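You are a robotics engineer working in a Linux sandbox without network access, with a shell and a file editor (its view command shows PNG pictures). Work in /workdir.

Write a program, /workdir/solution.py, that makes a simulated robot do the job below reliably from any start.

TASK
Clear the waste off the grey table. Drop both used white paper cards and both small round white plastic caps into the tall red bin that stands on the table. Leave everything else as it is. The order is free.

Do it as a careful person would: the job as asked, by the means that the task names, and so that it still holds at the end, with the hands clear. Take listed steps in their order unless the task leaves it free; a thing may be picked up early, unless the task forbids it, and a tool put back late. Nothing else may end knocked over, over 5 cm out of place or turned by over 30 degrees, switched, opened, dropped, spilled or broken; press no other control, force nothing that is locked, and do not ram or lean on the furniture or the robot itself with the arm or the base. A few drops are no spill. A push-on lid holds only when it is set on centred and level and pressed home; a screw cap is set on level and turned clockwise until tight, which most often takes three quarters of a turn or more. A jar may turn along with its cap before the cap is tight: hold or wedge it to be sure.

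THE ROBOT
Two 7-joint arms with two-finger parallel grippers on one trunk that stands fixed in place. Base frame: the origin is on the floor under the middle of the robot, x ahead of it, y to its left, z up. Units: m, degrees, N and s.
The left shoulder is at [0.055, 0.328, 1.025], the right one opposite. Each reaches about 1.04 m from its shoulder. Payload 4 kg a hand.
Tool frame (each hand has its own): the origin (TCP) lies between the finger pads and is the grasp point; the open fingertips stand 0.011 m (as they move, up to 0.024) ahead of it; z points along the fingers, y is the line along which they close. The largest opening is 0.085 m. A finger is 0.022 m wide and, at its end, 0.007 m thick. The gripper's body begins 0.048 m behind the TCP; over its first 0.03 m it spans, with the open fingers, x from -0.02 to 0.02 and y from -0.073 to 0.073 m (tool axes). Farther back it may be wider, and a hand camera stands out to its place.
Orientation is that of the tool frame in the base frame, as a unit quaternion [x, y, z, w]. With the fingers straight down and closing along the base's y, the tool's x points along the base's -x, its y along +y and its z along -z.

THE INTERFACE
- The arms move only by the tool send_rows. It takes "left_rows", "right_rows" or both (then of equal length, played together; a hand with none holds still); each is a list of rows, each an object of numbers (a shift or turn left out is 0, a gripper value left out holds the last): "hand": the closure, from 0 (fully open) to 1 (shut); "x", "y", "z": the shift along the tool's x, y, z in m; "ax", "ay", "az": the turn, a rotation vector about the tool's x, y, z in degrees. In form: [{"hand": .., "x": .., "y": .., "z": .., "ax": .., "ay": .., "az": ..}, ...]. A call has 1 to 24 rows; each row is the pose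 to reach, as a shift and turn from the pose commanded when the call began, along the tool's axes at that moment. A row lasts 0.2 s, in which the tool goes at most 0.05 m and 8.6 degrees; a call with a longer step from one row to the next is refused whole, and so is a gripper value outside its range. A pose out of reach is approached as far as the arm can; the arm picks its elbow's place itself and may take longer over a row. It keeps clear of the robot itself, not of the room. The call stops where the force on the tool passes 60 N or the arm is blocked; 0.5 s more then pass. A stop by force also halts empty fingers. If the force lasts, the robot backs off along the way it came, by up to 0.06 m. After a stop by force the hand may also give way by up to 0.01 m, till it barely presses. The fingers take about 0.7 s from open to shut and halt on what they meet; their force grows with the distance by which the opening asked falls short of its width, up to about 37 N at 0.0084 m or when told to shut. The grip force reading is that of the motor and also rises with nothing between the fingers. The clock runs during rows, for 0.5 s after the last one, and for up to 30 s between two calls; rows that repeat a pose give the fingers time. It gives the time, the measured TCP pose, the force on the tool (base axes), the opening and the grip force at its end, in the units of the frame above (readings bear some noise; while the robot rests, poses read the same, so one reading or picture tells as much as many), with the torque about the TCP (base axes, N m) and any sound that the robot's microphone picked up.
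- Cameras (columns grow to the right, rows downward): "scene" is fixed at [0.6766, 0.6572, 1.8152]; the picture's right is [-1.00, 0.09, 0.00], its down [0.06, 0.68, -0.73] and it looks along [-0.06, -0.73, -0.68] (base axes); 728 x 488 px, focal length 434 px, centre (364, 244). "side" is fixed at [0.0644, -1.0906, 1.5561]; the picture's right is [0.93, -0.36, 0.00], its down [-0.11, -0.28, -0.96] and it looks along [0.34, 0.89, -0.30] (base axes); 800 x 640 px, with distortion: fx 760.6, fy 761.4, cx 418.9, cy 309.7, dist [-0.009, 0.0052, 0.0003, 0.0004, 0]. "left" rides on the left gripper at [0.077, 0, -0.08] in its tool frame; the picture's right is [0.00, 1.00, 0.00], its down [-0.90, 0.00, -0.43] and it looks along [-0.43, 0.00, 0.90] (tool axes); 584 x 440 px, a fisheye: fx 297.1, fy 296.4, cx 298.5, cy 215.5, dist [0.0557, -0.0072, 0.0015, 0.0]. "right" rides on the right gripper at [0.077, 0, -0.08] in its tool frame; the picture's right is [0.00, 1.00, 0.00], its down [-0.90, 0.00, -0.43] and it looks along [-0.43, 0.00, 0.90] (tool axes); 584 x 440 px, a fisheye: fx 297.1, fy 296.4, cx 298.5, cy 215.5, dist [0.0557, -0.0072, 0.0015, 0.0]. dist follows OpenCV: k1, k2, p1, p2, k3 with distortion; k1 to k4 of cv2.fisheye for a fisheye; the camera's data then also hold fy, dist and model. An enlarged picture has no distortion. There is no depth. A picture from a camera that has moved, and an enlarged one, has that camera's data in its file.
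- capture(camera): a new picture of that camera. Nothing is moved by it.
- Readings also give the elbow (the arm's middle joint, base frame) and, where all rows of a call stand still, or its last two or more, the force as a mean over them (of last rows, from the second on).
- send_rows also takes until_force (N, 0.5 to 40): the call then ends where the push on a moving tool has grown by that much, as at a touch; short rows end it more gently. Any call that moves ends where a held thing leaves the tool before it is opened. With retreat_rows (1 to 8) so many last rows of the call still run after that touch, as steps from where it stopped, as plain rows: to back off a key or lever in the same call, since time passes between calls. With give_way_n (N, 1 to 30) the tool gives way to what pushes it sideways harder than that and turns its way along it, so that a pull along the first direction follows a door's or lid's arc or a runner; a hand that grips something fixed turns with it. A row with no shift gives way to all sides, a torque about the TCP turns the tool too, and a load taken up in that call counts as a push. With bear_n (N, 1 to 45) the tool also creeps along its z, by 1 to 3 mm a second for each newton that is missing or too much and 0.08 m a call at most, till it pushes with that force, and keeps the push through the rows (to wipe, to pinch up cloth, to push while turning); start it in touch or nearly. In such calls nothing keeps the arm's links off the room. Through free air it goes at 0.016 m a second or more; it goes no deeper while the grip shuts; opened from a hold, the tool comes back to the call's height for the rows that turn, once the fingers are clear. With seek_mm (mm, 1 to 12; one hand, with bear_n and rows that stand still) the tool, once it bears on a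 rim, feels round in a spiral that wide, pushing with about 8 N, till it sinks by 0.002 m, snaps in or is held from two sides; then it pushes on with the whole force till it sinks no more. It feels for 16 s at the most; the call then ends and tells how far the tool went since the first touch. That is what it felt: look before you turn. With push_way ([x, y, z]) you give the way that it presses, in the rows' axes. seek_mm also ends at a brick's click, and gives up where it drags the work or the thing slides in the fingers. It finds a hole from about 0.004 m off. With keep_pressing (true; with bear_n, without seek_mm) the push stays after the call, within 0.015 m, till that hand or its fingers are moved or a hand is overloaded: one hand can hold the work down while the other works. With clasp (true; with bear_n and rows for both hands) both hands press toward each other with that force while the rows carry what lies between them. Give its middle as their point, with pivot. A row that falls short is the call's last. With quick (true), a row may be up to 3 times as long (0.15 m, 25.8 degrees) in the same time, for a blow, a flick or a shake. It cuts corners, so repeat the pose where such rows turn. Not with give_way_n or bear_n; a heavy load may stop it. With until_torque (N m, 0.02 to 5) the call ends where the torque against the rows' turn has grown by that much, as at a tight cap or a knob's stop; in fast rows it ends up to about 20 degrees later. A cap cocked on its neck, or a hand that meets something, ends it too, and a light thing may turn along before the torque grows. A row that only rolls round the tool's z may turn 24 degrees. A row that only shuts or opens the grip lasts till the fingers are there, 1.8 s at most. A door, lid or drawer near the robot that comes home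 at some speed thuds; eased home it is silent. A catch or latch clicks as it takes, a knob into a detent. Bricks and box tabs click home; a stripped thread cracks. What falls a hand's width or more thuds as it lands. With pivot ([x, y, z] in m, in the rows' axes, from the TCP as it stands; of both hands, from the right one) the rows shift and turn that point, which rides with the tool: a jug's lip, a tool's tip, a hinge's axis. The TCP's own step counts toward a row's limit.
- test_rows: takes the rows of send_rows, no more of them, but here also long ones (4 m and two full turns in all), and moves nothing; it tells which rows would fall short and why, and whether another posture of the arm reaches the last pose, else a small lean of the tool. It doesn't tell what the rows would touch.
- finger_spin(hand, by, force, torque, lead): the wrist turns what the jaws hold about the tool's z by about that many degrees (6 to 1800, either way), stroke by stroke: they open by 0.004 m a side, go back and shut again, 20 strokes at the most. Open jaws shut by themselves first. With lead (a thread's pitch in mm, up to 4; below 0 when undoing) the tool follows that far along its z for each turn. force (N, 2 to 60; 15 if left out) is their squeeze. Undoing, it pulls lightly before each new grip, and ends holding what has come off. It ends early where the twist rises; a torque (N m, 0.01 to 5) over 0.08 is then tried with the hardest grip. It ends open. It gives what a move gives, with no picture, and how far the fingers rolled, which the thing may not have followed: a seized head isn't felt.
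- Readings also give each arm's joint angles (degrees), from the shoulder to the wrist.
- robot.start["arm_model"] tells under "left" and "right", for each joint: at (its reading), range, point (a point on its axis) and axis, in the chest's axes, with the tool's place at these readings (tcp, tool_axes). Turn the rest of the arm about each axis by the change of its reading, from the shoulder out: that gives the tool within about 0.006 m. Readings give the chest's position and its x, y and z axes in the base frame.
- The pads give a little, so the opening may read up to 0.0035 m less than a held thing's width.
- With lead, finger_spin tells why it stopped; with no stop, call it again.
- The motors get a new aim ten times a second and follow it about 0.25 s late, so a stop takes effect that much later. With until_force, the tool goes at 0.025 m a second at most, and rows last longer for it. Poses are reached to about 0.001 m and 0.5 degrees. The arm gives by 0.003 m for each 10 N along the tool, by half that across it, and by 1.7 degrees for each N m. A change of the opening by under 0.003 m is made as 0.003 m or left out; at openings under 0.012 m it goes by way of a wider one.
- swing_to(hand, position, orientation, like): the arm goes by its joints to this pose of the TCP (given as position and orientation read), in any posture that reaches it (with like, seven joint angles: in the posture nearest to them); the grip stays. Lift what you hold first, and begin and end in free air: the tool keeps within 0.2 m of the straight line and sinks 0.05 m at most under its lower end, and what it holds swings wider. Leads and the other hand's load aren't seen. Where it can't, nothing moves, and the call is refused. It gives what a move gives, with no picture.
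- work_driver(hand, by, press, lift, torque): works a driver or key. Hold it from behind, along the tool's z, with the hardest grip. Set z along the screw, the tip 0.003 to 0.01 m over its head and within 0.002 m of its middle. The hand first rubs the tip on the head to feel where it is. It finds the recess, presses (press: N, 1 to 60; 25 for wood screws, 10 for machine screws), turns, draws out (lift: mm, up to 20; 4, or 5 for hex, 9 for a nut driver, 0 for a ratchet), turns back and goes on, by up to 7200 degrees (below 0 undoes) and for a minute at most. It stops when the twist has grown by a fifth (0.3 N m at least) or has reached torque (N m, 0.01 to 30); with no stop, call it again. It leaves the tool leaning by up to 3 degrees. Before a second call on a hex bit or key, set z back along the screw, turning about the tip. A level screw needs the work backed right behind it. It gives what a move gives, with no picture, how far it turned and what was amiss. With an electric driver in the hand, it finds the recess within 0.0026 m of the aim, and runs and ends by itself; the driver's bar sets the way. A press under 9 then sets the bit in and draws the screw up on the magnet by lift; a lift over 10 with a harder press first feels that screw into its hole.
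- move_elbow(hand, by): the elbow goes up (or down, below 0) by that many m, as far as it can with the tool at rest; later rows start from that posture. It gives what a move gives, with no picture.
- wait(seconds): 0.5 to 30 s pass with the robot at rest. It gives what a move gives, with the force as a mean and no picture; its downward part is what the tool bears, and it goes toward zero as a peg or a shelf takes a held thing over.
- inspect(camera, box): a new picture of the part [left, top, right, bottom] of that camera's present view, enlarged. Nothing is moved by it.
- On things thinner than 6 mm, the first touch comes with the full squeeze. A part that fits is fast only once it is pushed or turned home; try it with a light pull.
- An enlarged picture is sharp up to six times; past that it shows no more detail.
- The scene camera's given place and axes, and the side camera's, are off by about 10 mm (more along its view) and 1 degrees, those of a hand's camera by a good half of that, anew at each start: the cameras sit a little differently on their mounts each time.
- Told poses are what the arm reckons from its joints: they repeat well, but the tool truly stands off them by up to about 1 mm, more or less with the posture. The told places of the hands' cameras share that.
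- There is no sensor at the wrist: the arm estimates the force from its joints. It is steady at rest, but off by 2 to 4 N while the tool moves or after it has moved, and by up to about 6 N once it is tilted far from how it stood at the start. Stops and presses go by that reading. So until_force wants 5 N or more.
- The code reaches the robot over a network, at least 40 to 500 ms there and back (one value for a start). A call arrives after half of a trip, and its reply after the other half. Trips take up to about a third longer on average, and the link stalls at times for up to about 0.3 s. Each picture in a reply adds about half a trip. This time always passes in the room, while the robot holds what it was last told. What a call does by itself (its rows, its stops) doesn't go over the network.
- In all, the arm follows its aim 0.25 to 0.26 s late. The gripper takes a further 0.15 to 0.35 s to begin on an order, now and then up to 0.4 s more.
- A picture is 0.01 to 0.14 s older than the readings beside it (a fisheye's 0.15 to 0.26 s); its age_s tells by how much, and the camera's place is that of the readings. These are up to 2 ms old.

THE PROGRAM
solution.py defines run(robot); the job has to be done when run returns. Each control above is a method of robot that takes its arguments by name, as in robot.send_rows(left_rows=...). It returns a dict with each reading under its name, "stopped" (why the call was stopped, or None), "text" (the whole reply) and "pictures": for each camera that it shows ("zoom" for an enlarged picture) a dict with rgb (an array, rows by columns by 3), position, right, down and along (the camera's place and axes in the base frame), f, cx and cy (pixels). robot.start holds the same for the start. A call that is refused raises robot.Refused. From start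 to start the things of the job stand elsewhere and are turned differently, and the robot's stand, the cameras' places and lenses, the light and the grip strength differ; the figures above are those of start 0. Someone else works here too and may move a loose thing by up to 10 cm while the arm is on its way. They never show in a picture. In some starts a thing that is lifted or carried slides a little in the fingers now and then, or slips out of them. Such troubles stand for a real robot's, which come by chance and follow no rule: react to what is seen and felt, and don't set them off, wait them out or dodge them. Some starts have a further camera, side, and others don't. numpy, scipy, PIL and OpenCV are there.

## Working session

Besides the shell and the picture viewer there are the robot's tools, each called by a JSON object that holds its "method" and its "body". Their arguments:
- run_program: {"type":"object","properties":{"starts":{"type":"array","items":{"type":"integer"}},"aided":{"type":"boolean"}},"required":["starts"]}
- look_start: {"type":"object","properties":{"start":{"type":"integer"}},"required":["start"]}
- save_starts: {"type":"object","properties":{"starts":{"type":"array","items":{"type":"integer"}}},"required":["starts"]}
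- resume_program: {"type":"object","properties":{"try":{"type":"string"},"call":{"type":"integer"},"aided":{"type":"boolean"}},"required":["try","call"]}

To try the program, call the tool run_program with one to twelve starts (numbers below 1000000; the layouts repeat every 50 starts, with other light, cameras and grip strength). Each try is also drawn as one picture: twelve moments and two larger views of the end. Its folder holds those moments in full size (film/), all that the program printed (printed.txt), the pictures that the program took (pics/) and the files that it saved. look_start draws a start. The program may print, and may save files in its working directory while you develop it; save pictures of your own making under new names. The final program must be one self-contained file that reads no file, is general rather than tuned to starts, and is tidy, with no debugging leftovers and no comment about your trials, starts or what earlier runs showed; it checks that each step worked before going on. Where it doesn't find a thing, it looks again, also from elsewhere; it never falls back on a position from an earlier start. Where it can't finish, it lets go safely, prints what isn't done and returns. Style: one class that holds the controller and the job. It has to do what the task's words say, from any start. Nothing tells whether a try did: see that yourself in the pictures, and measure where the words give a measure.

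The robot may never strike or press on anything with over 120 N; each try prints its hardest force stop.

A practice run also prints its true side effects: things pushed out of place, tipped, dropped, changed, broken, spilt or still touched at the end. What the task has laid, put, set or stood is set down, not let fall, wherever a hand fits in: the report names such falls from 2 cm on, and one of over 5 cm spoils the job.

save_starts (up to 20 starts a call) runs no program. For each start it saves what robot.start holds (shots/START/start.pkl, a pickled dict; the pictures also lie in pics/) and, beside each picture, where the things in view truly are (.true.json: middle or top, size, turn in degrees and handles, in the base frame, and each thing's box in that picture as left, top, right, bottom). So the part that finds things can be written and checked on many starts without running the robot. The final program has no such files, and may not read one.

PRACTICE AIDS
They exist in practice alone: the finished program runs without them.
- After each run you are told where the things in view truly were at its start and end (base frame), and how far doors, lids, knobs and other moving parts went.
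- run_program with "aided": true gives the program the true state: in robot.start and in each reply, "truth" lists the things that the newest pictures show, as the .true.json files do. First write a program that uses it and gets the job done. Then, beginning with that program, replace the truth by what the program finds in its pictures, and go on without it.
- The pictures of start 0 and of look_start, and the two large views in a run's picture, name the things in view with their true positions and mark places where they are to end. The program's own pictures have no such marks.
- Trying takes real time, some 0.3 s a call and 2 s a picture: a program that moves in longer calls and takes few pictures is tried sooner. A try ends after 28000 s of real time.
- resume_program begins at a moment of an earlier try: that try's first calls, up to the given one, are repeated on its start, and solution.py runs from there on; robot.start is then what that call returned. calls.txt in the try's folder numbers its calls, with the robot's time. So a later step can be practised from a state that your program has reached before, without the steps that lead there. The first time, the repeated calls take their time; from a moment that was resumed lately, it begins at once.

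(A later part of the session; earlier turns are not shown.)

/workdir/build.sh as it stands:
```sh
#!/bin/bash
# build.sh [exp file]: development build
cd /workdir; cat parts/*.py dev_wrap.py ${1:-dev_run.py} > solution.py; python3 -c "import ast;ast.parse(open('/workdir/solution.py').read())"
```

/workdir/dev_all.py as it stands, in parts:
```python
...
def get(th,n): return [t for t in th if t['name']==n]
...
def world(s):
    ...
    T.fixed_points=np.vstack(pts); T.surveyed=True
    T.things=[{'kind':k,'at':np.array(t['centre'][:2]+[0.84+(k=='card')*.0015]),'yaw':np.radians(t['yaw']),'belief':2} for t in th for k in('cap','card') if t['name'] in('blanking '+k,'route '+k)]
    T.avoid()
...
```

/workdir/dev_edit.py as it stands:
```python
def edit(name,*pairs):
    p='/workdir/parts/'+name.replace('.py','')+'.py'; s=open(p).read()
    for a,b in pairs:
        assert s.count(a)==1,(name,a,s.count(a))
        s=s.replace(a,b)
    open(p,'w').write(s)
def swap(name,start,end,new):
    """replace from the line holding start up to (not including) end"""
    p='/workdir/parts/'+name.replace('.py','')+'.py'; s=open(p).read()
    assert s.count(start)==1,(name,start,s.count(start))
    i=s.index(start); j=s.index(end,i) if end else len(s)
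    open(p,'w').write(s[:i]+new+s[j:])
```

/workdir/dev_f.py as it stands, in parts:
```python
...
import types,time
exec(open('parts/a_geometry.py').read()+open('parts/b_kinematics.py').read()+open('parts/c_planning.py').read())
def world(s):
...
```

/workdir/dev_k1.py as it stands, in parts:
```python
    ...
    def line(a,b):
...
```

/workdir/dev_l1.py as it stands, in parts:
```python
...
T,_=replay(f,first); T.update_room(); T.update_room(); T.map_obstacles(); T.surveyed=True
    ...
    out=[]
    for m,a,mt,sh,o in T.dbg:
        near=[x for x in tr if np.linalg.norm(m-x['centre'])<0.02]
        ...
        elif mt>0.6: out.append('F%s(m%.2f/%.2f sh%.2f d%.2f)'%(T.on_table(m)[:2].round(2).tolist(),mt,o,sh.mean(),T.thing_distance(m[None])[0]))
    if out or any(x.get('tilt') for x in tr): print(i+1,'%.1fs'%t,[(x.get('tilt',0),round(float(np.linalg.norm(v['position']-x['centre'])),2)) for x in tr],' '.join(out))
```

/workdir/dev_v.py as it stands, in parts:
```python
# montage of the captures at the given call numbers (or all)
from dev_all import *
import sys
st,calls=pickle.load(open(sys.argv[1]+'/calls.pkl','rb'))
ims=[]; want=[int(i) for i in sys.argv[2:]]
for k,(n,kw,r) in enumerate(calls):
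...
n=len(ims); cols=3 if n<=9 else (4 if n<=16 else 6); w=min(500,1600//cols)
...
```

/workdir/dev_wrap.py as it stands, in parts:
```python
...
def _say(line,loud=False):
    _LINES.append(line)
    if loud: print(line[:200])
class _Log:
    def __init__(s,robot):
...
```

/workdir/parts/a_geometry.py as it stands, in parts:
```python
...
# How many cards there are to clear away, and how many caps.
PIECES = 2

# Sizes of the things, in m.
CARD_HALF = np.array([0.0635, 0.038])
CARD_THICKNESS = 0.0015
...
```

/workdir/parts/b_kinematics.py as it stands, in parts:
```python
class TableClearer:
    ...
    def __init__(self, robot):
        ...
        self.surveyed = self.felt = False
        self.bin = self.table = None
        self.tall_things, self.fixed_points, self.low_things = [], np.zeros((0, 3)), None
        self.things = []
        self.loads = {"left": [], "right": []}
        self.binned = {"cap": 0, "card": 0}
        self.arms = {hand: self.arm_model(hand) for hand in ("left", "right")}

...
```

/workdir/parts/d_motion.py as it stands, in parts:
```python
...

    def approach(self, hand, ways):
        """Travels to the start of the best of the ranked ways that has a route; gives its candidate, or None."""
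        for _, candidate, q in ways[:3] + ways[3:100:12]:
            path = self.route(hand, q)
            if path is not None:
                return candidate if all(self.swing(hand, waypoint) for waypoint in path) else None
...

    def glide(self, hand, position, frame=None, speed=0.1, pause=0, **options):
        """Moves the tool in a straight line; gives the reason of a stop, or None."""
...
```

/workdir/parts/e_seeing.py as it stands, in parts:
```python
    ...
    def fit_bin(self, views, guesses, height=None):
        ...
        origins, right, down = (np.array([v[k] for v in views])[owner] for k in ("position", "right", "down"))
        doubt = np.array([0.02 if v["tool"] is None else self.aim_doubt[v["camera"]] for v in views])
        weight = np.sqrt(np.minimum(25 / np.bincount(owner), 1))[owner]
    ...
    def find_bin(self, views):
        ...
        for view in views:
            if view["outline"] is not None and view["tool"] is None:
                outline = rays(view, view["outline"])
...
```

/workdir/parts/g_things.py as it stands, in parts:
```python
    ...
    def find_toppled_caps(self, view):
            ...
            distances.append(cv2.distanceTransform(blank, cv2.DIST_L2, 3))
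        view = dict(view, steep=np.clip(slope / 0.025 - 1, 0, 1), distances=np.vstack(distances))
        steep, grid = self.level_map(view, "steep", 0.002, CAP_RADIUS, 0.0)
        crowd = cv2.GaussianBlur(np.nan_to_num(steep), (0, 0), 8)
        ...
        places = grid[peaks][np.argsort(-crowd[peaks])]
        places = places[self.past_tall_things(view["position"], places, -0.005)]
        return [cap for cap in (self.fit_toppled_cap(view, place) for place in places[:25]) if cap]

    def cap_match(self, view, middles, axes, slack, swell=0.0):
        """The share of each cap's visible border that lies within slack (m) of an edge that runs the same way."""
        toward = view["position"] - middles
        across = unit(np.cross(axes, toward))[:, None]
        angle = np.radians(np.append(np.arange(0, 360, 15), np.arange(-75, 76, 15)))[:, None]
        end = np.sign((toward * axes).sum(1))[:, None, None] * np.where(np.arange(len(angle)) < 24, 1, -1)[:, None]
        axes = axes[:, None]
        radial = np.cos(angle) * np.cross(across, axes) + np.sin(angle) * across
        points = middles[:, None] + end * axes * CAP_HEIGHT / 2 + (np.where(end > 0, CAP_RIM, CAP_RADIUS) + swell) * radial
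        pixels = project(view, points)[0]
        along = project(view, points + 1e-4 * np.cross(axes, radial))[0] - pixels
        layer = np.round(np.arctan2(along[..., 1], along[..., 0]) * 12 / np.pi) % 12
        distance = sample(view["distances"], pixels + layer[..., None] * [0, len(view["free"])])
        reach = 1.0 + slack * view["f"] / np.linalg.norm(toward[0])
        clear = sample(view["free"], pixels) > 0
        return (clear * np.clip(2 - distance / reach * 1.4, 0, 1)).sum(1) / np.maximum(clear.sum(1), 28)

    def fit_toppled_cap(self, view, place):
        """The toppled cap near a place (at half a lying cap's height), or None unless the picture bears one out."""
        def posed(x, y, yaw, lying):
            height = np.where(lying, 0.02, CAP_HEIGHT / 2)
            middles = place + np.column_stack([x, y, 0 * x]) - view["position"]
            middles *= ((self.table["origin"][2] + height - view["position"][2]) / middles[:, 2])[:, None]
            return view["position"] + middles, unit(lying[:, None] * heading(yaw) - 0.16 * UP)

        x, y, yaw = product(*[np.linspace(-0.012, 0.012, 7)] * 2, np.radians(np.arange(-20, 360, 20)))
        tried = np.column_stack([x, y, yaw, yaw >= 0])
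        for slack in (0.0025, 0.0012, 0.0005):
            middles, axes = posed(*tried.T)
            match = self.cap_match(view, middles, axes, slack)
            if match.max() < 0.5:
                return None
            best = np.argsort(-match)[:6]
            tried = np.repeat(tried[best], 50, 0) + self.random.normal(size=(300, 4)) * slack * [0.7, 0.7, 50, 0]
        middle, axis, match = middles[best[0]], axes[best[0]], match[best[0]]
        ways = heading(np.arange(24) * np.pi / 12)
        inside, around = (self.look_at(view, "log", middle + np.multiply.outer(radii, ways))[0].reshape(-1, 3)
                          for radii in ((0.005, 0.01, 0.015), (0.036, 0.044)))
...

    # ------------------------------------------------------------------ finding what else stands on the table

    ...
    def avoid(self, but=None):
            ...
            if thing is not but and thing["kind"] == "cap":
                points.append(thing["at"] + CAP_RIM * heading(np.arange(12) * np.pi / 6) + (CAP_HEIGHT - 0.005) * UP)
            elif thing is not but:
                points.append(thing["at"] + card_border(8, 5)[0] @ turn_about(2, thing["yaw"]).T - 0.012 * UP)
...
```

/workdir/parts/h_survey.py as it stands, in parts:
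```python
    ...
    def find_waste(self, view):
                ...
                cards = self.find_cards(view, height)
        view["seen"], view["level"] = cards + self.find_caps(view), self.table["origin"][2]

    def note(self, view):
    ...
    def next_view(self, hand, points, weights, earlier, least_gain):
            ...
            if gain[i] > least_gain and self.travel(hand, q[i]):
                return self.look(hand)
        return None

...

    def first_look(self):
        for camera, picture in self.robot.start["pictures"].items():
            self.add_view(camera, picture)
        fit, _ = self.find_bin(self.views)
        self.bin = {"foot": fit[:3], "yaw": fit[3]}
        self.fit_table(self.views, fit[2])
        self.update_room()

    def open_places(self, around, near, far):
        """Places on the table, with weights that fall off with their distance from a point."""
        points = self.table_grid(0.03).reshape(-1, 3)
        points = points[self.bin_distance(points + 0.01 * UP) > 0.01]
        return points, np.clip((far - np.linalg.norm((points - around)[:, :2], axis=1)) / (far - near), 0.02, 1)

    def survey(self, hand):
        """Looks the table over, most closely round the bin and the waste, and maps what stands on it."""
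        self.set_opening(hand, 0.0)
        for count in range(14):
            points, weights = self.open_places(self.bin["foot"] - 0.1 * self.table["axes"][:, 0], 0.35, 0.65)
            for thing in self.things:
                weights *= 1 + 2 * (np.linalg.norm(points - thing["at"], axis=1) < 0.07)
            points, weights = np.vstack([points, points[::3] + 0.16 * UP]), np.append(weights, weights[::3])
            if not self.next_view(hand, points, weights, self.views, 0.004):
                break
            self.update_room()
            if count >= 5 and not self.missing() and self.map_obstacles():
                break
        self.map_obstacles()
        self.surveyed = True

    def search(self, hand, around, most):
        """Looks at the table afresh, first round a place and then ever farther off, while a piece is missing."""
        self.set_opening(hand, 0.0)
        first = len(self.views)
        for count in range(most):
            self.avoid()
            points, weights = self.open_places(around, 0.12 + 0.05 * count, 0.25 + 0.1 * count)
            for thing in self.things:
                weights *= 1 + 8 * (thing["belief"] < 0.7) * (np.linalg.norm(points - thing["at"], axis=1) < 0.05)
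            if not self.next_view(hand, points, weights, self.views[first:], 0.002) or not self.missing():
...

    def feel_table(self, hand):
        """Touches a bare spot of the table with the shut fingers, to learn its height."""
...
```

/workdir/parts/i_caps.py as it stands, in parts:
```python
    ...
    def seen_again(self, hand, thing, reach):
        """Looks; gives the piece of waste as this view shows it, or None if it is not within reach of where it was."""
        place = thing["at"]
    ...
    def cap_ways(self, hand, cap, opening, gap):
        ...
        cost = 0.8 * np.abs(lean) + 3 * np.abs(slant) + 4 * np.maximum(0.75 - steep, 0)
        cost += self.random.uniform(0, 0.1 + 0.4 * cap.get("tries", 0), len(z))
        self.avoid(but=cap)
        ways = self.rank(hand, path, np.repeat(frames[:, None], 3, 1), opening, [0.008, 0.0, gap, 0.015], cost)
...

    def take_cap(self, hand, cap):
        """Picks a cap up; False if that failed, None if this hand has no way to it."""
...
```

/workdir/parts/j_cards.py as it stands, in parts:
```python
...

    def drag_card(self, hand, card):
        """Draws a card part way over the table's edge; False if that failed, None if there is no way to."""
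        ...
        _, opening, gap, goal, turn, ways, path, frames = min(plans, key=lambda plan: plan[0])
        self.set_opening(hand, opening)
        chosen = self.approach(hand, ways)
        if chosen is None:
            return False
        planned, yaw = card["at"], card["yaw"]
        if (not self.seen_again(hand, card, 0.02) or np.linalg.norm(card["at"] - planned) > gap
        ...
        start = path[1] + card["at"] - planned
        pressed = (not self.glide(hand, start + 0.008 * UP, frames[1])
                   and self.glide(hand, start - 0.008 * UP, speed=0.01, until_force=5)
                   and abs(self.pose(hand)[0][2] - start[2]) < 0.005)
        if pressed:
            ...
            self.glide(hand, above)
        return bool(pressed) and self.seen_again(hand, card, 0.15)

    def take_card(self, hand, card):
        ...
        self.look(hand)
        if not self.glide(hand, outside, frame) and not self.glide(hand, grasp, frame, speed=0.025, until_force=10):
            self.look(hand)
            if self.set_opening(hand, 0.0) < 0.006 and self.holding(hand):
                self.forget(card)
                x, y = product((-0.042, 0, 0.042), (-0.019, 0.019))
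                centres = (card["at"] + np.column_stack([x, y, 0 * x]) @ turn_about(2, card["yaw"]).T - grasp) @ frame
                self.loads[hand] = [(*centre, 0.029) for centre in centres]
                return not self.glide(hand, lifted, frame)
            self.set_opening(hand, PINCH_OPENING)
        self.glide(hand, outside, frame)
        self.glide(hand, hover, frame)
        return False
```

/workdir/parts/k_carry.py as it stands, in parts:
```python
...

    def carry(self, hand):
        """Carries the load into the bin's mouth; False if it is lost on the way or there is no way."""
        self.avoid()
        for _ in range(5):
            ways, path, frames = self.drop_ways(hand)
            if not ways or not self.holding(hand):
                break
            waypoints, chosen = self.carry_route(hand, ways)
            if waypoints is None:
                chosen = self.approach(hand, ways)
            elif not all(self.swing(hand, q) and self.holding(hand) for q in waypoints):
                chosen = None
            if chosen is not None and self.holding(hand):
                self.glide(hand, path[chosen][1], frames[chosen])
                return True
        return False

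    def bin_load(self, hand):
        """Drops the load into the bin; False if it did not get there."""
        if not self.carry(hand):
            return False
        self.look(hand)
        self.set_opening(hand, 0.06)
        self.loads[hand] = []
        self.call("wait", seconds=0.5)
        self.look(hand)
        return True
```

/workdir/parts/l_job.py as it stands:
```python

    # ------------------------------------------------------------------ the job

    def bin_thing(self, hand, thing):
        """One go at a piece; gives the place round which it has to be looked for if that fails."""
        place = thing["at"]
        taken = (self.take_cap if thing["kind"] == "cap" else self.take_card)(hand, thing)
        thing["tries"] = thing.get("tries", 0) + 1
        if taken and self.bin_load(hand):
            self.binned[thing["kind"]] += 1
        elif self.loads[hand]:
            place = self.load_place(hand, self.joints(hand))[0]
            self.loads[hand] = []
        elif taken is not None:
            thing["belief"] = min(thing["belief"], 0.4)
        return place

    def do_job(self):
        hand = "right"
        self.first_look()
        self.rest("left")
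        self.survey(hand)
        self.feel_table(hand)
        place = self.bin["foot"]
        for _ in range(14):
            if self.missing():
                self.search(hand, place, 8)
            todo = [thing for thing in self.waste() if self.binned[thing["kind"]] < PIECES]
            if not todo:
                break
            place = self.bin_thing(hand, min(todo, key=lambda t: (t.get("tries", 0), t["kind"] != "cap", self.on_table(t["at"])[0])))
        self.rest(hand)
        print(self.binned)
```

```bash
cd /workdir && python - <<'E'
from dev_edit import *
swap('g_things','''        places = places[self.past_tall_things(view["position"], places, -0.005)]''','''    # ------------------------------------------------------------------ finding what else''','''        places = places[self.past_tall_things(view["position"], places, -0.005)]
        places = places[cKDTree(np.vstack([self.fixed_points, -UP])).query(places)[0] > 0.01]
        return [cap for cap in (self.fit_toppled_cap(view, place) for place in places[:25]) if cap]

    def cap_match(self, view, middles, axes, slack):
        """How well each cap's visible border lies on edges that run its way, with none just outside it: up to 1."""
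        toward = view["position"] - middles
        across = unit(np.cross(axes, toward))[:, None]
        angle = np.radians(np.append(np.arange(0, 360, 15), np.arange(-75, 76, 15)))[:, None]
        end = np.sign((toward * axes).sum(1))[:, None, None] * np.where(np.arange(len(angle)) < 24, 1, -1)[:, None]
        axes = axes[:, None]
        radial = np.cos(angle) * np.cross(across, axes) + np.sin(angle) * across
        points = middles[:, None] + end * axes * CAP_HEIGHT / 2 + np.where(end > 0, CAP_RIM, CAP_RADIUS) * radial
        pixels = project(view, points)[0]
        along = project(view, points + 1e-4 * np.cross(axes, radial))[0] - pixels
        layer = np.round(np.arctan2(along[..., 1], along[..., 0]) * 12 / np.pi)[..., None] % 12 * [0, len(view["free"])]
        reach = 1.0 + slack * view["f"] / np.linalg.norm(toward[0])
        on, outside = (np.clip(2 - 1.4 * sample(view["distances"], p + layer) / reach, 0, 1)
                       for p in (pixels, project(view, points + 0.009 * radial)[0]))
        clear = sample(view["free"], pixels) > 0
        return (clear * (on - 0.8 * outside)).sum(1) / np.maximum(clear.sum(1), 28)

    def fit_toppled_cap(self, view, place):
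        """The cap near a place, however it lies, or None unless the picture bears one out."""
        x, y, yaw = product(*[np.linspace(-0.012, 0.012, 7)] * 2, np.radians(np.arange(-40, 360, 20)))
        tried = np.column_stack([x, y, yaw, (yaw < 0) * np.sign(yaw + 0.5)])
        for slack in (0.002, 0.001, 0.0005):
            upright = tried[:, 3:]
            heights = np.where(upright, CAP_HEIGHT / 2, CAP_RADIUS - 0.002)
            lines = place + tried[:, :3] * [1, 1, 0] - view["position"]
            middles = view["position"] + lines * (self.table["origin"][2] + heights - view["position"][2]) / lines[:, 2:]
            axes = np.where(upright, upright * UP, unit(heading(tried[:, 2]) - 0.16 * UP))
            match = self.cap_match(view, middles, axes, slack)
            if match.max() < 0.3:
                return None
            best = np.argsort(-match)[:6]
            tried = np.repeat(tried[best], 50, 0) + self.random.normal(size=(300, 4)) * slack * [0.8, 0.8, 60, 0]
        middle, axis, height, match = middles[best[0]], axes[best[0]], heights[best[0], 0], match[best[0]]
        if match < 0.4:
            return None
        return {"kind": "cap", "at": middle - height * UP, "axis": axis, "view": view, "match": match,
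                "pixel": np.linalg.norm(middle - view["position"]) / view["f"],
                "middle": (project(view, middle)[0], height), "merit": np.interp(match, (0.55, 0.8), (0.2, 0.6))}

''')
edit('g_things',('''        view = dict(view, steep=np.clip(slope / 0.025 - 1, 0, 1), distances=np.vstack(distances))
''','''        view.update(steep=np.clip(slope / 0.025 - 1, 0, 1), distances=np.vstack(distances))
'''))
s=open('/workdir/dev_l1.py').read()
i=s.index("    for m,a,mt,sh,o in"); j=s.index("    if out or any")
s=s[:i]+'''    for c in caps:
        near=[x for x in tr if np.linalg.norm((c['at']-x['centre'])[:2])<0.02]
        if near: out.append('T%d(e%.0fmm m%.2f az%.1f)'%(near[0].get('tilt',0),1e3*np.linalg.norm((c['at']-near[0]['centre'])[:2]),c['match'],c['axis'][2]))
        else: out.append('F%s(m%.2f)'%(T.on_table(c['at'])[:2].round(2).tolist(),c['match']))
'''+s[j:]
open('/workdir/dev_l1.py','w').write(s)
E
python dev_l1.py runs/007_start3 2>&1 | cut -c1-200
```

```text
6 0.3s [(0, 0.42)] F[0.35, -0.66](m0.48) T0(e1mm m0.94 az1.0) F[0.23, -0.43](m0.50)
10 0.3s [(0, 0.48), (0, 0.49)] F[0.29, 0.4](m0.49) F[0.11, 0.11](m0.43) T0(e4mm m0.95 az-1.0) T0(e1mm m0.84 az1.0) F[0.25, -0.46](m0.42)
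13 0.2s [] F[0.29, 0.2](m0.47) F[0.1, -0.03](m0.52) F[0.28, 0.11](m0.49)
18 0.2s [(0, 0.48), (0, 0.44)] T0(e2mm m0.82 az1.0) T0(e2mm m0.85 az1.0) F[0.19, -0.41](m0.49) F[0.59, -0.15](m0.43)
22 0.3s [(0, 0.42), (0, 0.44)] F[0.37, -0.81](m0.45) F[0.09, -0.81](m0.45) F[0.39, -0.6](m0.47) T0(e6mm m0.94 az-1.0) T0(e7mm m0.94 az-1.0) F[0.28, -0.42](m0.52)
26 0.3s [(0, 0.55), (0, 0.57)] T0(e3mm m0.78 az1.0) T0(e2mm m0.73 az1.0) F[0.11, 0.09](m0.43) F[0.22, 0.19](m0.41)
38 0.1s [(0, 0.2), (0, 0.19)] T0(e2mm m0.89 az1.0) F[0.11, -0.07](m0.46) T0(e1mm m0.94 az1.0) F[0.17, -0.42](m0.43)
41 0.1s [(0, 0.16), (0, 0.14)] T0(e2mm m0.91 az1.0) F[0.11, -0.11](m0.45) T0(e1mm m0.95 az1.0) F[-0.02, -0.27](m0.44)
47 0.1s [(98, 0.2), (0, 0.19)] T98(e3mm m0.85 az-0.2) F[0.11, -0.07](m0.55) T0(e0mm m0.89 az1.0)
52 0.1s [(0, 0.2)] T0(e7mm m0.79 az-1.0) F[-0.01, -0.36](m0.48)
55 0.1s [(0, 0.16)] F[-0.02, -0.36](m0.45) T0(e1mm m0.92 az1.0)
61 0.1s [(99, 0.19)] F[0.07, -0.26](m0.48) F[-0.01, -0.36](m0.42) T99(e2mm m0.86 az-0.2)
68 0.1s [(98, 0.24), (99, 0.3)] T99(e3mm m0.96 az-0.2)
75 0.1s [] F[0.03, -0.05](m0.43)
80 0.0s [(98, 0.29), (99, 0.4)] 
84 0.0s [(98, 0.24), (99, 0.35)] 
101 0.1s [] F[-0.01, 0.07](m0.53) F[-0.01, -0.14](m0.47) F[0.1, 0.13](m0.49)
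108 0.1s [(98, 0.41)] F[0.05, 0.13](m0.43)
```

```bash
cd /workdir && python - <<'E'
from dev_edit import *
# ---- toppled caps
edit('g_things',('''        if match < 0.4:
            return None
        return {"kind": "cap", "at": middle - height * UP, "axis": axis, "view": view, "match": match,
                "pixel": np.linalg.norm(middle - view["position"]) / view["f"],
                "middle": (project(view, middle)[0], height), "merit": np.interp(match, (0.55, 0.8), (0.2, 0.6))}
''','''        if match < 0.63:
            return None
        return {"kind": "cap", "at": middle - height * UP, "axis": axis, "view": view,
                "pixel": np.linalg.norm(middle - view["position"]) / view["f"],
                "middle": (project(view, middle)[0], height), "merit": np.interp(match, (0.63, 0.85), (0.25, 0.6))}
'''),
('''                points.append(thing["at"] + CAP_RIM * heading(np.arange(12) * np.pi / 6) + (CAP_HEIGHT - 0.005) * UP)
''','''                top = CAP_HEIGHT if abs(thing["axis"][2]) > 0.5 else 2 * CAP_RADIUS
                points.append(thing["at"] + CAP_RIM * heading(np.arange(12) * np.pi / 6) + (top - 0.005) * UP)
'''))
edit('h_survey',('''        view["seen"], view["level"] = cards + self.find_caps(view), self.table["origin"][2]
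''','''        caps = self.find_caps(view)
        for cap in self.find_toppled_caps(view) if self.surveyed else []:
            if all(np.linalg.norm(cap["at"] - other["at"]) > 0.03 for other in caps):
                caps.append(cap)
        view["seen"], view["level"] = cards + caps, self.table["origin"][2]
'''))
swap('h_survey','    def first_look','    def open_places','''    def first_look(self):
        """Finds the bin and the table from afar; if need be, the hands are raised and tipped to look again."""
        for camera, picture in self.robot.start["pictures"].items():
            self.add_view(camera, picture)
        for _ in range(3):
            fit, share = self.find_bin(self.views)
            if share > 0.5:
                self.bin = {"foot": fit[:3], "yaw": fit[3]}
                self.fit_table(self.views, fit[2])
                self.update_room()
                return True
            for hand in self.arms:
                position, axes = self.pose(hand)
                self.glide(hand, position + [-0.03, 0, 0.06], turn_about(1, -0.3) @ axes, until_force=10)
            for camera in self.robot.start["pictures"]:
                self.add_view(camera, self.call("capture", camera=camera)["pictures"][camera])
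        return False

    def bin_moved(self):
        """Checks in the scene camera that the bin stands where it did, and follows it if it doesn't."""
        if self.bin_from_afar is None:
            self.bin_from_afar = self.fit_bin([dict(view, doubt=1e-4) for view in self.views if view["camera"] == "scene"],
                                              [[*self.bin["foot"], self.bin["yaw"]]])[0]
        before = self.bin_from_afar
        if before is None:
            return False
        self.add_view("scene", self.call("capture", camera="scene")["pictures"]["scene"])
        view = dict(self.views.pop(), doubt=1e-4)
        if view["outline"] is None or len(view["outline"]) < 40:
            return False
        now, share = self.fit_bin([view], [before + [0, 0, 0, turn] for turn in (0, 0.5, -0.5)], before[2])
        shift, turn = (now - before)[:3] * [1, 1, 0], wrap(now[3] - before[3], np.pi / 2)
        print("bin", shift.round(3), round(turn, 2), round(share, 2), len(view["outline"]))
        if share < 0.75 or np.linalg.norm(shift) + 0.15 * abs(turn) < 0.025:
            return False
        self.bin, self.bin_from_afar = {"foot": self.bin["foot"] + shift, "yaw": self.bin["yaw"] + turn}, now
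        return True

''')
edit('e_seeing',('''doubt = np.array([0.02 if v["tool"] is None else self.aim_doubt[v["camera"]] for v in views])''','''doubt = np.array([v.get("doubt", 0.02) if v["tool"] is None else self.aim_doubt[v["camera"]] for v in views])'''),
('''if view["outline"] is not None and view["tool"] is None:''','''if view["outline"] is not None and (view["tool"] is None or not guesses):'''))
swap('h_survey','    def search(','    def feel_table','''    def search(self, hand, around, least, most):
        """Looks at the table afresh, first round a place and then ever farther off, while a piece is missing."""
        self.set_opening(hand, 0.0)
        first = len(self.views)
        for count in range(most):
            if count >= least and not self.missing():
                break
            self.avoid()
            points, weights = self.open_places(around, 0.12 + 0.05 * count, 0.25 + 0.1 * count)
            for thing in self.things:
                if 0.2 < thing["belief"] < 0.7:
                    weights *= 1 + 8 * (np.linalg.norm(points - thing["at"], axis=1) < 0.05)
            if not self.next_view(hand, points, weights, self.views[first:], 0.002):
                break
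        self.map_obstacles()

''')
edit('b_kinematics',("        self.bin = self.table = None\n","        self.bin = self.bin_from_afar = self.table = None\n"),
('''        self.binned = {"cap": 0, "card": 0}
''','''        self.way_back = None
        self.hand = "right"
        self.binned = {"cap": 0, "card": 0}
'''))
swap('d_motion','    def approach(','    def glide','''    def approach(self, hand, ways):
        """Travels to the start of the best of the ranked ways that it can reach; gives its candidate, or None."""
        return next((candidate for _, candidate, q in ways[:2] + ways[2:100:16] if self.travel(hand, q)), None)

''')
# ---- caps
edit('i_caps',('''        """Looks; gives the piece of waste as this view shows it, or None if it is not within reach of where it was."""''','''        """Looks, and corrects a piece's place; False if it isn't seen within reach of where it was."""'''),
('''        cost += self.random.uniform(0, 0.1 + 0.4 * cap.get("tries", 0), len(z))
''','''        cost += 0.8 * np.linalg.norm(cap["axis"][:2]) * (1 - np.abs(y @ cap["axis"]))
        cost += self.random.uniform(0, 0.1 + 0.4 * cap.get("tries", 0), len(z))
'''))
swap('i_caps','    def take_cap',None,'''    def cap_hidden(self, cap):
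        """Whether the fingers hide much of a cap in the newest view."""
        rim = cap["at"] + CAP_HEIGHT * UP + CAP_RADIUS * heading(np.arange(12) * np.pi / 6)
        return self.look_at(self.views[-1], "white", rim)[1].mean() < 0.8

    def take_cap(self, hand, cap):
        """Picks a cap up; False if that failed, None if this hand has no way to it."""
        grips = [(0.066, 0.015), (0.056, 0.008)] + ([(0.016, 0.01), (0.016, 0.004)] if cap["axis"][2] > 0.5 else [])
        for opening, gap in grips:
            ways, path, frames = self.cap_ways(hand, cap, opening, gap)
            if ways:
                break
        else:
            return None
        self.set_opening(hand, opening)
        chosen = self.approach(hand, ways)
        if chosen is None:
            return False
        planned = cap["at"]
        (far, near, grasp), frame = path[chosen] - planned, frames[chosen]
        if not (self.seen_again(hand, cap, 0.02) or self.cap_hidden(cap)) or np.linalg.norm(cap["at"] - planned) > gap:
            return False
        stopped = self.glide(hand, cap["at"] + near, frame)
        if not stopped and (self.seen_again(hand, cap, 0.008) or self.cap_hidden(cap)):
            stopped = self.glide(hand, cap["at"] + grasp, frame, speed=0.025, until_force=8)
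            if not stopped or np.linalg.norm(self.pose(hand)[0] - cap["at"] - grasp) < 0.004:
                if self.set_opening(hand, 0.0) > (0.012 if opening > 2 * CAP_RADIUS else 0.001):
                    self.lift(hand, cap, [(0, 0, 0.016, 0.028)], cap["at"] + far, opening, [cap["at"] + far])
                    return True
                self.set_opening(hand, opening)
        self.glide(hand, planned + far, frame)
        return False

    def lift(self, hand, thing, balls, position, opening, retreat):
        """Lifts a gripped piece, for which these balls stand from now on, and notes how to put it back."""
        grasp, frame = self.pose(hand)
        self.forget(thing)
        self.loads[hand] = balls
        if self.glide(hand, position, frame):
            self.glide(hand, position, frame)
        self.way_back = self.joints(hand), grasp, frame, opening, retreat
''')
# ---- cards
edit('j_cards',('''        self.set_opening(hand, opening)
        chosen = self.approach(hand, ways)
        if chosen is None:
            return False
        planned, yaw''','''        self.set_opening(hand, 0.0)
        chosen = self.approach(hand, ways)
        if chosen is None:
            return False
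        planned, yaw'''),
('''        pressed = (not self.glide(hand, start + 0.008 * UP, frames[1])''','''        self.set_opening(hand, opening)
        pressed = (not self.glide(hand, start + 0.008 * UP, frames[1])'''),
('''and abs(self.pose(hand)[0][2] - start[2]) < 0.005)''','''and abs(self.pose(hand)[0][2] - start[2]) < 0.005 and self.card_in_place(hand, card))'''),
('''        return bool(pressed) and self.seen_again(hand, card, 0.15)
''','''        self.set_opening(hand, 0.0)
        return bool(pressed) and self.seen_again(hand, card, 0.04)
'''),
('''    def drag_card(self''','''    def card_in_place(self, hand, card):
        """Whether the border of a card under the fingers shows where it is thought to be."""
        self.call("wait", seconds=0.5)
        self.add_view(hand, self.call("capture", camera=hand)["pictures"][hand])
        view, (border, normals) = self.views.pop(), card_border(14, 8)
        inner, outer = (card["at"] + (border + s * normals) @ turn_about(2, card["yaw"]).T for s in (-0.004, 0.004))
        (paper, inner_clear), (ground, outer_clear) = (self.look_at(view, "white", points) for points in (inner, outer))
        clear = inner_clear & outer_clear & (self.on_table(outer)[:, 0] > 0.003)
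        print("in place", clear.sum(), np.round(np.sort((paper - ground)[clear])[::3], 2))
        return clear.sum() < 5 or np.mean((paper - ground)[clear] > 0.06) > 0.6

    def drag_card(self'''))
swap('j_cards','''        self.look(hand)
        if not self.glide(hand, outside''',None,'''        if not self.glide(hand, outside, frame) and not self.glide(hand, grasp, frame, speed=0.025, until_force=10):
            if self.set_opening(hand, 0.0) < 0.007 and self.holding(hand):
                x, y = product((-0.042, 0, 0.042), (-0.019, 0.019))
                centres = (card["at"] + np.column_stack([x, y, 0 * x]) @ turn_about(2, card["yaw"]).T - grasp) @ frame
                self.lift(hand, card, [(*centre, 0.029) for centre in centres], lifted, PINCH_OPENING, [outside, hover])
                return True
            self.set_opening(hand, PINCH_OPENING)
        self.glide(hand, outside, frame)
        self.glide(hand, hover, frame)
        return False
''')
swap('k_carry','    def carry(self',None,'''    def carry(self, hand):
        """Carries the load into the bin's mouth; False if it is lost on the way or there is no way."""
        self.avoid()
        for care in (1.0, 1.0, 0.6, 0.6, 0.6):
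            ways, path, frames = self.drop_ways(hand)
            if not ways or not self.holding(hand):
                break
            waypoints, chosen = self.carry_route(hand, ways, care)
            if waypoints is None:
                chosen = self.approach(hand, ways) if care < 1 else None
            elif not all(self.swing(hand, q) and self.holding(hand) and not self.bin_moved() for q in waypoints):
                chosen = None
            if chosen is not None and self.holding(hand):
                hover, low = path[chosen]
                self.glide(hand, low, frames[chosen], until_force=12)
                if np.linalg.norm(self.pose(hand)[0] - low) < 0.03 and not self.bin_moved():
                    return True
                self.glide(hand, hover, frames[chosen])
        return False

    def bin_load(self, hand):
        """Drops the load into the bin; False if it slipped out before it was above the mouth, or is still held."""
        if self.carry(hand):
            for opening in (0.06, 0.06, 0.085):
                if self.holding(hand):
                    self.set_opening(hand, opening)
                    self.call("wait", seconds=0.7)
                    self.set_opening(hand, 0.0)
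            self.glide(hand, self.pose(hand)[0] + 0.06 * UP)
        offset = (self.load_place(hand, self.joints(hand))[0] - self.bin["foot"]) @ turn_about(2, self.bin["yaw"])
        return not self.holding(hand) and np.abs(offset[:2]).max() < BIN_HALF_TOP - 0.05

    def put_back(self, hand):
        """Sets a load that has no way to the bin down where it was taken; False if there is no way back either."""
        posture, grasp, frame, opening, retreat = self.way_back
        if not any(self.travel(hand, posture) for _ in range(3)):
            return False
        self.glide(hand, grasp, frame, speed=0.025, until_force=8)
        self.set_opening(hand, opening)
        for position in retreat:
            self.glide(hand, position, frame)
        return True
''')
open('parts/l_job.py','w').write('''
    # ------------------------------------------------------------------ the job

    def use(self, hand):
        """Goes on with this hand, the other one drawn back."""
        if hand != self.hand:
            self.rest(self.hand)
        self.hand = hand

    def next_piece(self):
        """The hand and the piece to go on with, or None: caps before cards, near before far, the right hand first."""
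        options = [(hand, thing) for thing in self.waste() for hand in self.arms
                   if thing.get("tries", 0) < MOST_TRIES and hand not in thing.get("barred", ())]
        return min(options, default=None, key=lambda option: (
            option[0] != "right", option[1].get("tries", 0), option[1]["kind"] != "cap", self.on_table(option[1]["at"])[0]))

    def bin_piece(self, hand, thing):
        """Has one go at a piece; gives the place round which to look for it if that fails."""
        place = thing["at"]
        self.use(hand)
        self.bin_moved()
        taken = (self.take_cap if thing["kind"] == "cap" else self.take_card)(hand, thing)
        if taken is None:
            thing["barred"] = (*thing.get("barred", ()), hand)
        elif not taken:
            thing.update(tries=thing.get("tries", 0) + 1, belief=min(thing["belief"], 0.4))
        elif self.bin_load(hand):
            self.binned[thing["kind"]] += 1
            self.loads[hand] = []
            for other in self.things:
                other["barred"] = ()
        elif not self.holding(hand):
            place, self.loads[hand] = self.load_place(hand, self.joints(hand))[0], []
        elif self.put_back(hand):
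            self.loads[hand] = []
            self.things.append(dict(thing, barred=(*thing.get("barred", ()), hand)))
        return place

    def clear_table(self):
        """Bins piece after piece, looks for any that goes missing, and ends with a look over the table."""
        place, sought, checked = self.bin["foot"], False, False
        for _ in range(MOST_ROUNDS):
            if self.missing() and not sought:
                self.search(self.hand, place, 1, 8)
                sought = bool(self.missing())
            option = self.next_piece()
            if option:
                place, checked = self.bin_piece(*option), False
                if self.loads[self.hand]:
                    return
            elif checked:
                return
            else:
                for hand in ("right", "left") if self.missing() else (self.hand,):
                    if hand == self.hand or self.missing():
                        self.use(hand)
                        self.search(hand, self.bin["foot"] - 0.15 * self.table["axes"][:, 0], 3, 10)
                sought, checked = False if self.next_piece() else True, True

    def do_job(self):
        if not self.first_look():
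            print("Not done: the red bin was not found, so nothing was touched.")
            return
        self.rest("left")
        self.survey("right")
        self.feel_table("right")
        self.clear_table()
        if self.loads[self.hand]:
            print("Not done: a piece is still in the hand; no safe way was found to the bin or back to the table.")
            return
        self.rest(self.hand)
        for kind, count in self.binned.items():
            left = sum(thing["kind"] == kind for thing in self.waste())
            if left:
                print(f"Not done: {left} {kind}(s) still on the table could not be taken.")
            if count + left < PIECES:
                print(f"Not done: {PIECES - count - left} {kind}(s) could not be found on the table.")
        print(f"Dropped into the bin: {self.binned['card']} cards and {self.binned['cap']} caps.")
''')
edit('a_geometry',('''PIECES = 2
''','''PIECES = 2
# How often one piece is tried at the most, and how many goes there are in all.
MOST_TRIES, MOST_ROUNDS = 5, 30
'''))
s=open('/workdir/dev_wrap.py').read()
s=s.replace("class _Log:","_print=print\ndef print(*a):\n    line=' '.join(map(str,a))\n    _LINES.append(line)\n    if line[:3] in('Not','Dro'): _print(line)\nclass _Log:").replace("if loud: print(line[:200])","if loud: _print(line[:200])")
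open('/workdir/dev_wrap.py','w').write(s)
E
sed -i "s/'kind':k,'at'/'kind':k,'axis':UP,'at'/" dev_all.py; ./build.sh; python -c "import solution"
```

```text
(no output)
```

{"method": "run_program", "body": {"starts": [1,8,9,10]}}

```text
start 1: the program ran to its end; ended at 468 s after 234 calls; force stops 0; side effects: none; picture: runs/010_start1/film.png
truly, at the start (base frame, m): blanking cap middle [0.545, -0.151, 0.85], turned 119.0 degrees; scrap bin middle [0.761, 0.007, 1.05], turned -92.0 degrees; blanking cap middle [0.854, -0.23, 0.85], turned -24.0 degrees; route card middle [0.496, 0.156, 0.841], turned 2.0 degrees; route card middle [0.531, -0.01, 0.841], turned -86.0 degrees; measuring jug middle [0.6, -0.38, 0.912], turned 20.0 degrees; rubber stamp middle [0.561, 0.32, 0.879], turned -90.0 degrees; bottle cap middle [0.77, -0.25, 1.023], turned -90.0 degrees; ink pad middle [0.711, 0.3, 0.848], turned -180.0 degrees
truly, at the end (base frame, m): blanking cap middle [0.676, 0.107, 0.854], turned 96.0 degrees; scrap bin middle [0.761, 0.007, 1.05], turned -92.0 degrees; blanking cap middle [0.854, -0.213, 0.85], turned -8.0 degrees; route card middle [0.708, 0.005, 0.846], turned 14.0 degrees; route card middle [0.813, 0.064, 0.845], turned -151.0 degrees
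  [43 send_rows] t=102 p=[0.541, -0.159, 0.95] F=[-0.1, 3.0, 0.4] op=0.0268  stopped in row 5 (right hand): the held thing left the tool; the commanded pose is now the
bin_load call=44 t=103 cpu=0.4  -> False 
search call=49 t=110 cpu=2.3  -> None [('card', [0.531, -0.011], 2.0), ('card', [0.496, 0.156], 2.0), ('card', [0.612, 0.484], 0.1), ('cap', [0.853, -0.232], 0.9), ('cap', [0.543, -0.151], 1.0)]
take_cap call=92 t=180 cpu=0.9 [[0.853, -0.232]] -> False 
search call=96 t=187 cpu=2.6  -> None [('card', [0.531, -0.009], 2.0), ('card', [0.496, 0.156], 2.0), ('card', [0.612, 0.484], 0.1), ('cap', [0.853, -0.232], 1.3)]
take_card call=98 t=193 cpu=16.5 [[0.496, 0.156]] -> False 
search call=103 t=215 cpu=2.7  -> None [('card', [0.531, -0.009], 2.0), ('card', [0.497, 0.156], 1.4), ('cap', [0.853, -0.232], 1.3)]
take_cap call=160 t=311 cpu=1.0 [[0.849, -0.222]] -> False 
search call=165 t=319 cpu=3.5  -> None [('card', [0.498, 0.157], 2.0), ('cap', [0.853, -0.214], 1.4)]
take_cap call=212 t=415 cpu=0.2 [[0.853, -0.214]] -> None 
take_cap call=218 t=428 cpu=0.0 [[0.853, -0.214]] -> None 
search call=231 t=458 cpu=5.3  -> None [('cap', [0.853, -0.214], 1.4)]
Not done: 1 cap(s) still on the table could not be taken.
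Dropped into the bin: 2 cards and 1 caps.

start 8: the program ran to its end; ended at 349 s after 195 calls; force stops 0; side effects: none; picture: runs/010_start8/film.png
truly, at the start (base frame, m): blanking cap middle [0.359, -0.517, 0.85], turned -16.0 degrees; scrap bin middle [0.623, -0.655, 1.05], turned -28.0 degrees; blanking cap middle [0.45, -0.807, 0.85], turned -136.0 degrees; route card middle [0.553, -0.246, 0.841], turned -64.0 degrees; route card middle [0.428, -0.411, 0.841], turned -142.0 degrees; rubber stamp middle [0.696, -0.223, 0.879], turned -135.0 degrees
truly, at the end (base frame, m): blanking cap middle [0.566, -0.69, 0.854], turned -102.0 degrees; scrap bin middle [0.623, -0.655, 1.05], turned -28.0 degrees; blanking cap middle [0.679, -0.589, 0.854], turned 76.0 degrees; route card middle [0.567, -0.636, 0.856], turned -23.0 degrees; route card middle [0.632, -0.642, 0.858], turned 103.0 degrees; measuring jug middle [0.156, -0.764, 0.912], turned -25.0 degrees; bottle cap middle [0.368, -0.792, 1.023], turned -135.0 degrees; gear oil bottle middle [0.368, -0.792, 0.934], turned -135.0 degrees; rusty washer middle [0.005, -0.928, 0.845], turned 135.0 degrees; scrap tin middle [-0.014, -0.933, 0.865], turned 135.0 degrees; rusty washer middle [-0.028, -0.919, 0.845], turned 135.0 degrees
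  [122 swing_to] REFUSED it found no way there; nothing moved
search call=194 t=344 cpu=6.3  -> None []
Dropped into the bin: 2 cards and 2 caps.

start 9: the program ran to its end; ended at 405 s after 195 calls; force stops 0; side effects: none; picture: runs/010_start9/film.png
truly, at the start (base frame, m): blanking cap middle [0.23, -0.654, 0.85], turned 100.0 degrees; scrap bin middle [0.556, -0.622, 1.05], turned 40.0 degrees; blanking cap middle [0.187, -0.557, 0.85], turned 84.0 degrees; route card middle [0.436, -0.4, 0.841], turned -48.0 degrees; route card middle [0.299, -0.49, 0.841], turned -76.0 degrees; measuring jug middle [0.156, -0.764, 0.912], turned -25.0 degrees; bottle cap middle [0.368, -0.792, 1.023], turned -135.0 degrees; gear oil bottle middle [0.368, -0.792, 0.934], turned -135.0 degrees; rusty washer middle [0.005, -0.928, 0.845], turned 135.0 degrees; scrap tin middle [-0.014, -0.933, 0.865], turned 135.0 degrees; rusty washer middle [-0.028, -0.919, 0.845], turned 135.0 degrees
truly, at the end (base frame, m): blanking cap middle [0.653, -0.622, 0.854], turned -170.0 degrees; scrap bin middle [0.556, -0.622, 1.05], turned 40.0 degrees; blanking cap middle [0.61, -0.628, 0.854], turned 126.0 degrees; route card middle [0.556, -0.568, 0.855], turned -78.0 degrees; route card middle [0.506, -0.622, 0.845], turned -8.0 degrees; measuring jug middle [0.156, -0.764, 0.912], turned -25.0 degrees; bottle cap middle [0.368, -0.792, 1.023], turned -135.0 degrees; gear oil bottle middle [0.368, -0.792, 0.934], turned -135.0 degrees
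search call=193 t=397 cpu=6.6  -> None [('card', [-0.163, -1.104], 0.0)]
Dropped into the bin: 2 cards and 2 caps.

start 10: the program ran to its end; ended at 398 s after 206 calls; force stops 0; side effects: none; picture: runs/010_start10/film.png
truly, at the start (base frame, m): blanking cap middle [0.531, -0.156, 0.85], turned 41.0 degrees; scrap bin middle [0.868, 0.029, 1.05], turned 14.0 degrees; blanking cap middle [0.625, -0.164, 0.85], turned 58.0 degrees; route card middle [0.484, 0.263, 0.841], turned -91.0 degrees; route card middle [0.519, 0.043, 0.841], turned 133.0 degrees; measuring jug middle [0.6, -0.38, 0.912], turned 20.0 degrees; rubber stamp middle [0.6, 0.396, 0.879], turned -90.0 degrees; bottle cap middle [0.77, -0.25, 1.023], turned -90.0 degrees
truly, at the end (base frame, m): blanking cap middle [0.778, -0.043, 0.854], turned -162.0 degrees; scrap bin middle [0.868, 0.029, 1.05], turned 14.0 degrees; blanking cap middle [0.935, -0.02, 0.854], turned 163.0 degrees; route card middle [0.878, -0.042, 0.857], turned -170.0 degrees; route card middle [0.912, 0.035, 0.846], turned -140.0 degrees
bin_load call=113 t=224 cpu=0.0  -> False 
  [150 swing_to] REFUSED it found no way there; nothing moved
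search call=204 t=391 cpu=5.7  -> None []
Dropped into the bin: 2 cards and 2 caps.
```

```bash
cd /workdir && grep -v swing_to runs/010_start1/trace.txt | sed -n '/^feel_table/,$p' | grep -v " wait\]" | cut -c1-150 | awk 'NR<=14 || (NR>=36 && NR<=52)'; echo ...; grep -A14 "^bin_load call=14[0-9]" runs/010_start1/trace.txt | cut -c1-150| tail -1; grep -B9 "take_cap call=160" runs/010_start1/trace.txt | cut -c1-150; echo; grep -B6 -A3 "bin_load call=113" runs/010_start10/trace.txt | cut -c1-170; cat runs/010_*/trace.txt | grep "^in place" | cut -c1-120;  cat runs/010_*/trace.txt | grep "^bin \[" | awk '{gsub(/[\[\]]/," "); d=sqrt($2*$2+$3*$3); if(d>m)m=d; if($6<s||!s)s=$6; if($5*$5>t)t=$5*$5} END{print "bin max",m,sqrt(t),s}'; python dev_v.py runs/010_start1 86 89 154 157 96 165
```

```text
feel_table call=31 t=75 cpu=5.4  -> None z=0.8392 yaw=-0.04 u0=0.4500 bin=[0.76  0.004] -1.3 tall=[[0.771, -0.253], [0.585, -0.385]] mount=[-0.0071  0
     things=[('card', [0.531, -0.011], 2.0), ('card', [0.496, 0.155], 2.0), ('cap', [0.544, -0.153], 2.0), ('card', [0.612, 0.484], 0.1), ('cap', [0.8
bin [ 0.  0. -0.] 0.0 0.96 105
  [33 send_rows] t=85 p=[0.529, -0.24, 0.953] F=[0.7, 1.9, -0.4] op=0.0656  
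seen_again call=37 t=93 cpu=0.4 [[0.543, -0.152]] -> True 
  [38 send_rows] t=95 p=[0.542, -0.156, 0.908] F=[1.2, 2.8, 0.2] op=0.0656  
seen_again call=40 t=96 cpu=0.3 [[0.543, -0.151]] -> True 
  [41 send_rows] t=99 p=[0.544, -0.154, 0.867] F=[1.6, 3.7, 0.1] op=0.0656  
  [42 send_rows] t=101 p=[0.544, -0.154, 0.867] F=[1.6, 3.7, 0.0] op=0.0376  
  [43 send_rows] t=102 p=[0.541, -0.159, 0.95] F=[-0.1, 3.0, 0.4] op=0.0268  stopped in row 5 (right hand): the held thing left the tool; the commande
  [44 send_rows] t=103 p=[0.542, -0.159, 0.953] F=[1.3, 2.8, 0.0] op=0.0000  
take_cap call=44 t=103 cpu=3.7 [[0.543, -0.151]] -> True 
bin_load call=44 t=103 cpu=0.4  -> False 
  [45 send_rows] t=104 p=[0.542, -0.159, 0.953] F=[1.3, 2.7, 0.0] op=0.0000  
bin [-0. -0.  0.] 0.0 0.95 86
  [79 send_rows] t=159 p=[0.747, -0.003, 1.361] F=[3.4, 2.9, 0.2] op=0.0160  
seen_again call=85 t=170 cpu=0.3 [[0.853, -0.232]] -> True 
  [86 send_rows] t=171 p=[0.84, -0.276, 0.908] F=[2.5, 1.4, 1.4] op=0.0160  
seen_again call=88 t=172 cpu=0.2 [[0.853, -0.232]] -> True 
  [89 send_rows] t=175 p=[0.845, -0.261, 0.872] F=[2.3, 1.2, -1.0] op=0.0160  
  [90 send_rows] t=177 p=[0.846, -0.261, 0.872] F=[2.5, 4.9, -2.2] op=0.0000  
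  [91 send_rows] t=178 p=[0.846, -0.261, 0.872] F=[2.4, 4.9, -2.3] op=0.0160  
  [92 send_rows] t=180 p=[0.833, -0.294, 0.949] F=[2.0, 1.5, 1.3] op=0.0160  
take_cap call=92 t=180 cpu=0.9 [[0.853, -0.232]] -> False 
  [93 send_rows] t=181 p=[0.833, -0.294, 0.949] F=[1.9, 1.5, 1.1] op=0.0000  
search call=96 t=187 cpu=2.6  -> None [('card', [0.531, -0.009], 2.0), ('card', [0.496, 0.156], 2.0), ('card', [0.612, 0.484], 0.1), ('cap', [0.853, -
bin [-0.     0.001 -0.   ] -0.0 1.0 74
  [98 send_rows] t=193 p=[0.772, -0.396, 1.125] F=[2.0, 1.7, -0.3] op=0.0000  
drag_card call=98 t=193 cpu=16.4 [[0.496, 0.156]] -> False 
take_card call=98 t=193 cpu=16.5 [[0.496, 0.156]] -> False 
  [99 send_rows] t=208 p=[0.772, -0.396, 1.125] F=[2.0, 1.7, -0.3] op=0.0000  
...
take_cap call=160 t=311 cpu=1.0 [[0.849, -0.222]] -> False 
  [152 wait] t=300 p=[0.821, -0.32, 0.928] F=[3.4, 2.7, 0.5] op=0.0160  
seen_again call=153 t=300 cpu=0.3 [[0.85, -0.222]] -> True 
  [154 send_rows] t=302 p=[0.829, -0.279, 0.897] F=[1.6, 2.5, -0.2] op=0.0160  
  [155 wait] t=303 p=[0.829, -0.279, 0.897] F=[2.1, 2.3, -0.2] op=0.0160  
seen_again call=156 t=303 cpu=0.2 [[0.849, -0.222]] -> True 
  [157 send_rows] t=306 p=[0.839, -0.25, 0.87] F=[1.8, 1.6, 2.2] op=0.0160  
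  [158 send_rows] t=308 p=[0.839, -0.25, 0.873] F=[3.4, 3.7, 4.3] op=0.0000  
  [159 send_rows] t=309 p=[0.839, -0.25, 0.87] F=[4.2, 2.5, 1.1] op=0.0160  
  [160 send_rows] t=311 p=[0.821, -0.319, 0.928] F=[3.0, 1.5, -0.6] op=0.0160  
take_cap call=160 t=311 cpu=1.0 [[0.849, -0.222]] -> False 

  [109 swing_to] t=216 p=[0.37, 0.27, 0.902] F=[3.8, -4.1, 1.9] op=0.0348  
  [110 send_rows] t=218 p=[0.371, 0.27, 0.842] F=[1.5, -5.0, 2.9] op=0.0348  
  [111 send_rows] t=220 p=[0.418, 0.288, 0.842] F=[1.7, -1.6, 2.6] op=0.0348  
  [112 send_rows] t=222 p=[0.418, 0.288, 0.842] F=[1.1, -1.1, 1.6] op=0.0024  
  [113 send_rows] t=224 p=[0.417, 0.288, 0.912] F=[1.4, -4.6, 0.6] op=0.0024  
take_card call=113 t=224 cpu=7.2 [[0.47, 0.264]] -> True 
bin_load call=113 t=224 cpu=0.0  -> False 
  [114 swing_to] t=225 p=[0.416, 0.288, 0.912] F=[1.3, -4.6, 0.6] op=0.0024  
  [115 send_rows] t=229 p=[0.418, 0.288, 0.842] F=[0.3, -3.0, 5.0] op=0.0024  
  [116 send_rows] t=230 p=[0.418, 0.288, 0.842] F=[0.4, -2.9, 5.0] op=0.0348  
in place 32 [0.53 0.57 0.63 0.68 0.73 0.76 0.8  0.83 0.9  0.93 0.96]
in place 25 [0.72 0.78 0.81 0.83 0.86 0.92 0.95 0.96 1.  ]
in place 20 [-0.04  0.24  0.28  0.52  0.64  0.66  0.71]
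in place 30 [0.62 0.63 0.65 0.69 0.73 0.74 0.76 0.77 0.84 0.87]
in place 25 [0.41 0.49 0.5  0.53 0.58 0.67 0.78 0.85 0.91]
in place 32 [0.06 0.12 0.27 0.38 0.42 0.48 0.51 0.65 0.78 0.85 0.9 ]
in place 28 [-0.11  0.08  0.15  0.17  0.2   0.22  0.28  0.3   0.81  1.04]
in place 31 [0.48 0.51 0.57 0.67 0.71 0.8  0.91 0.95 0.95 0.96 1.  ]
bin max 0.00223607 0.05 0.69
```

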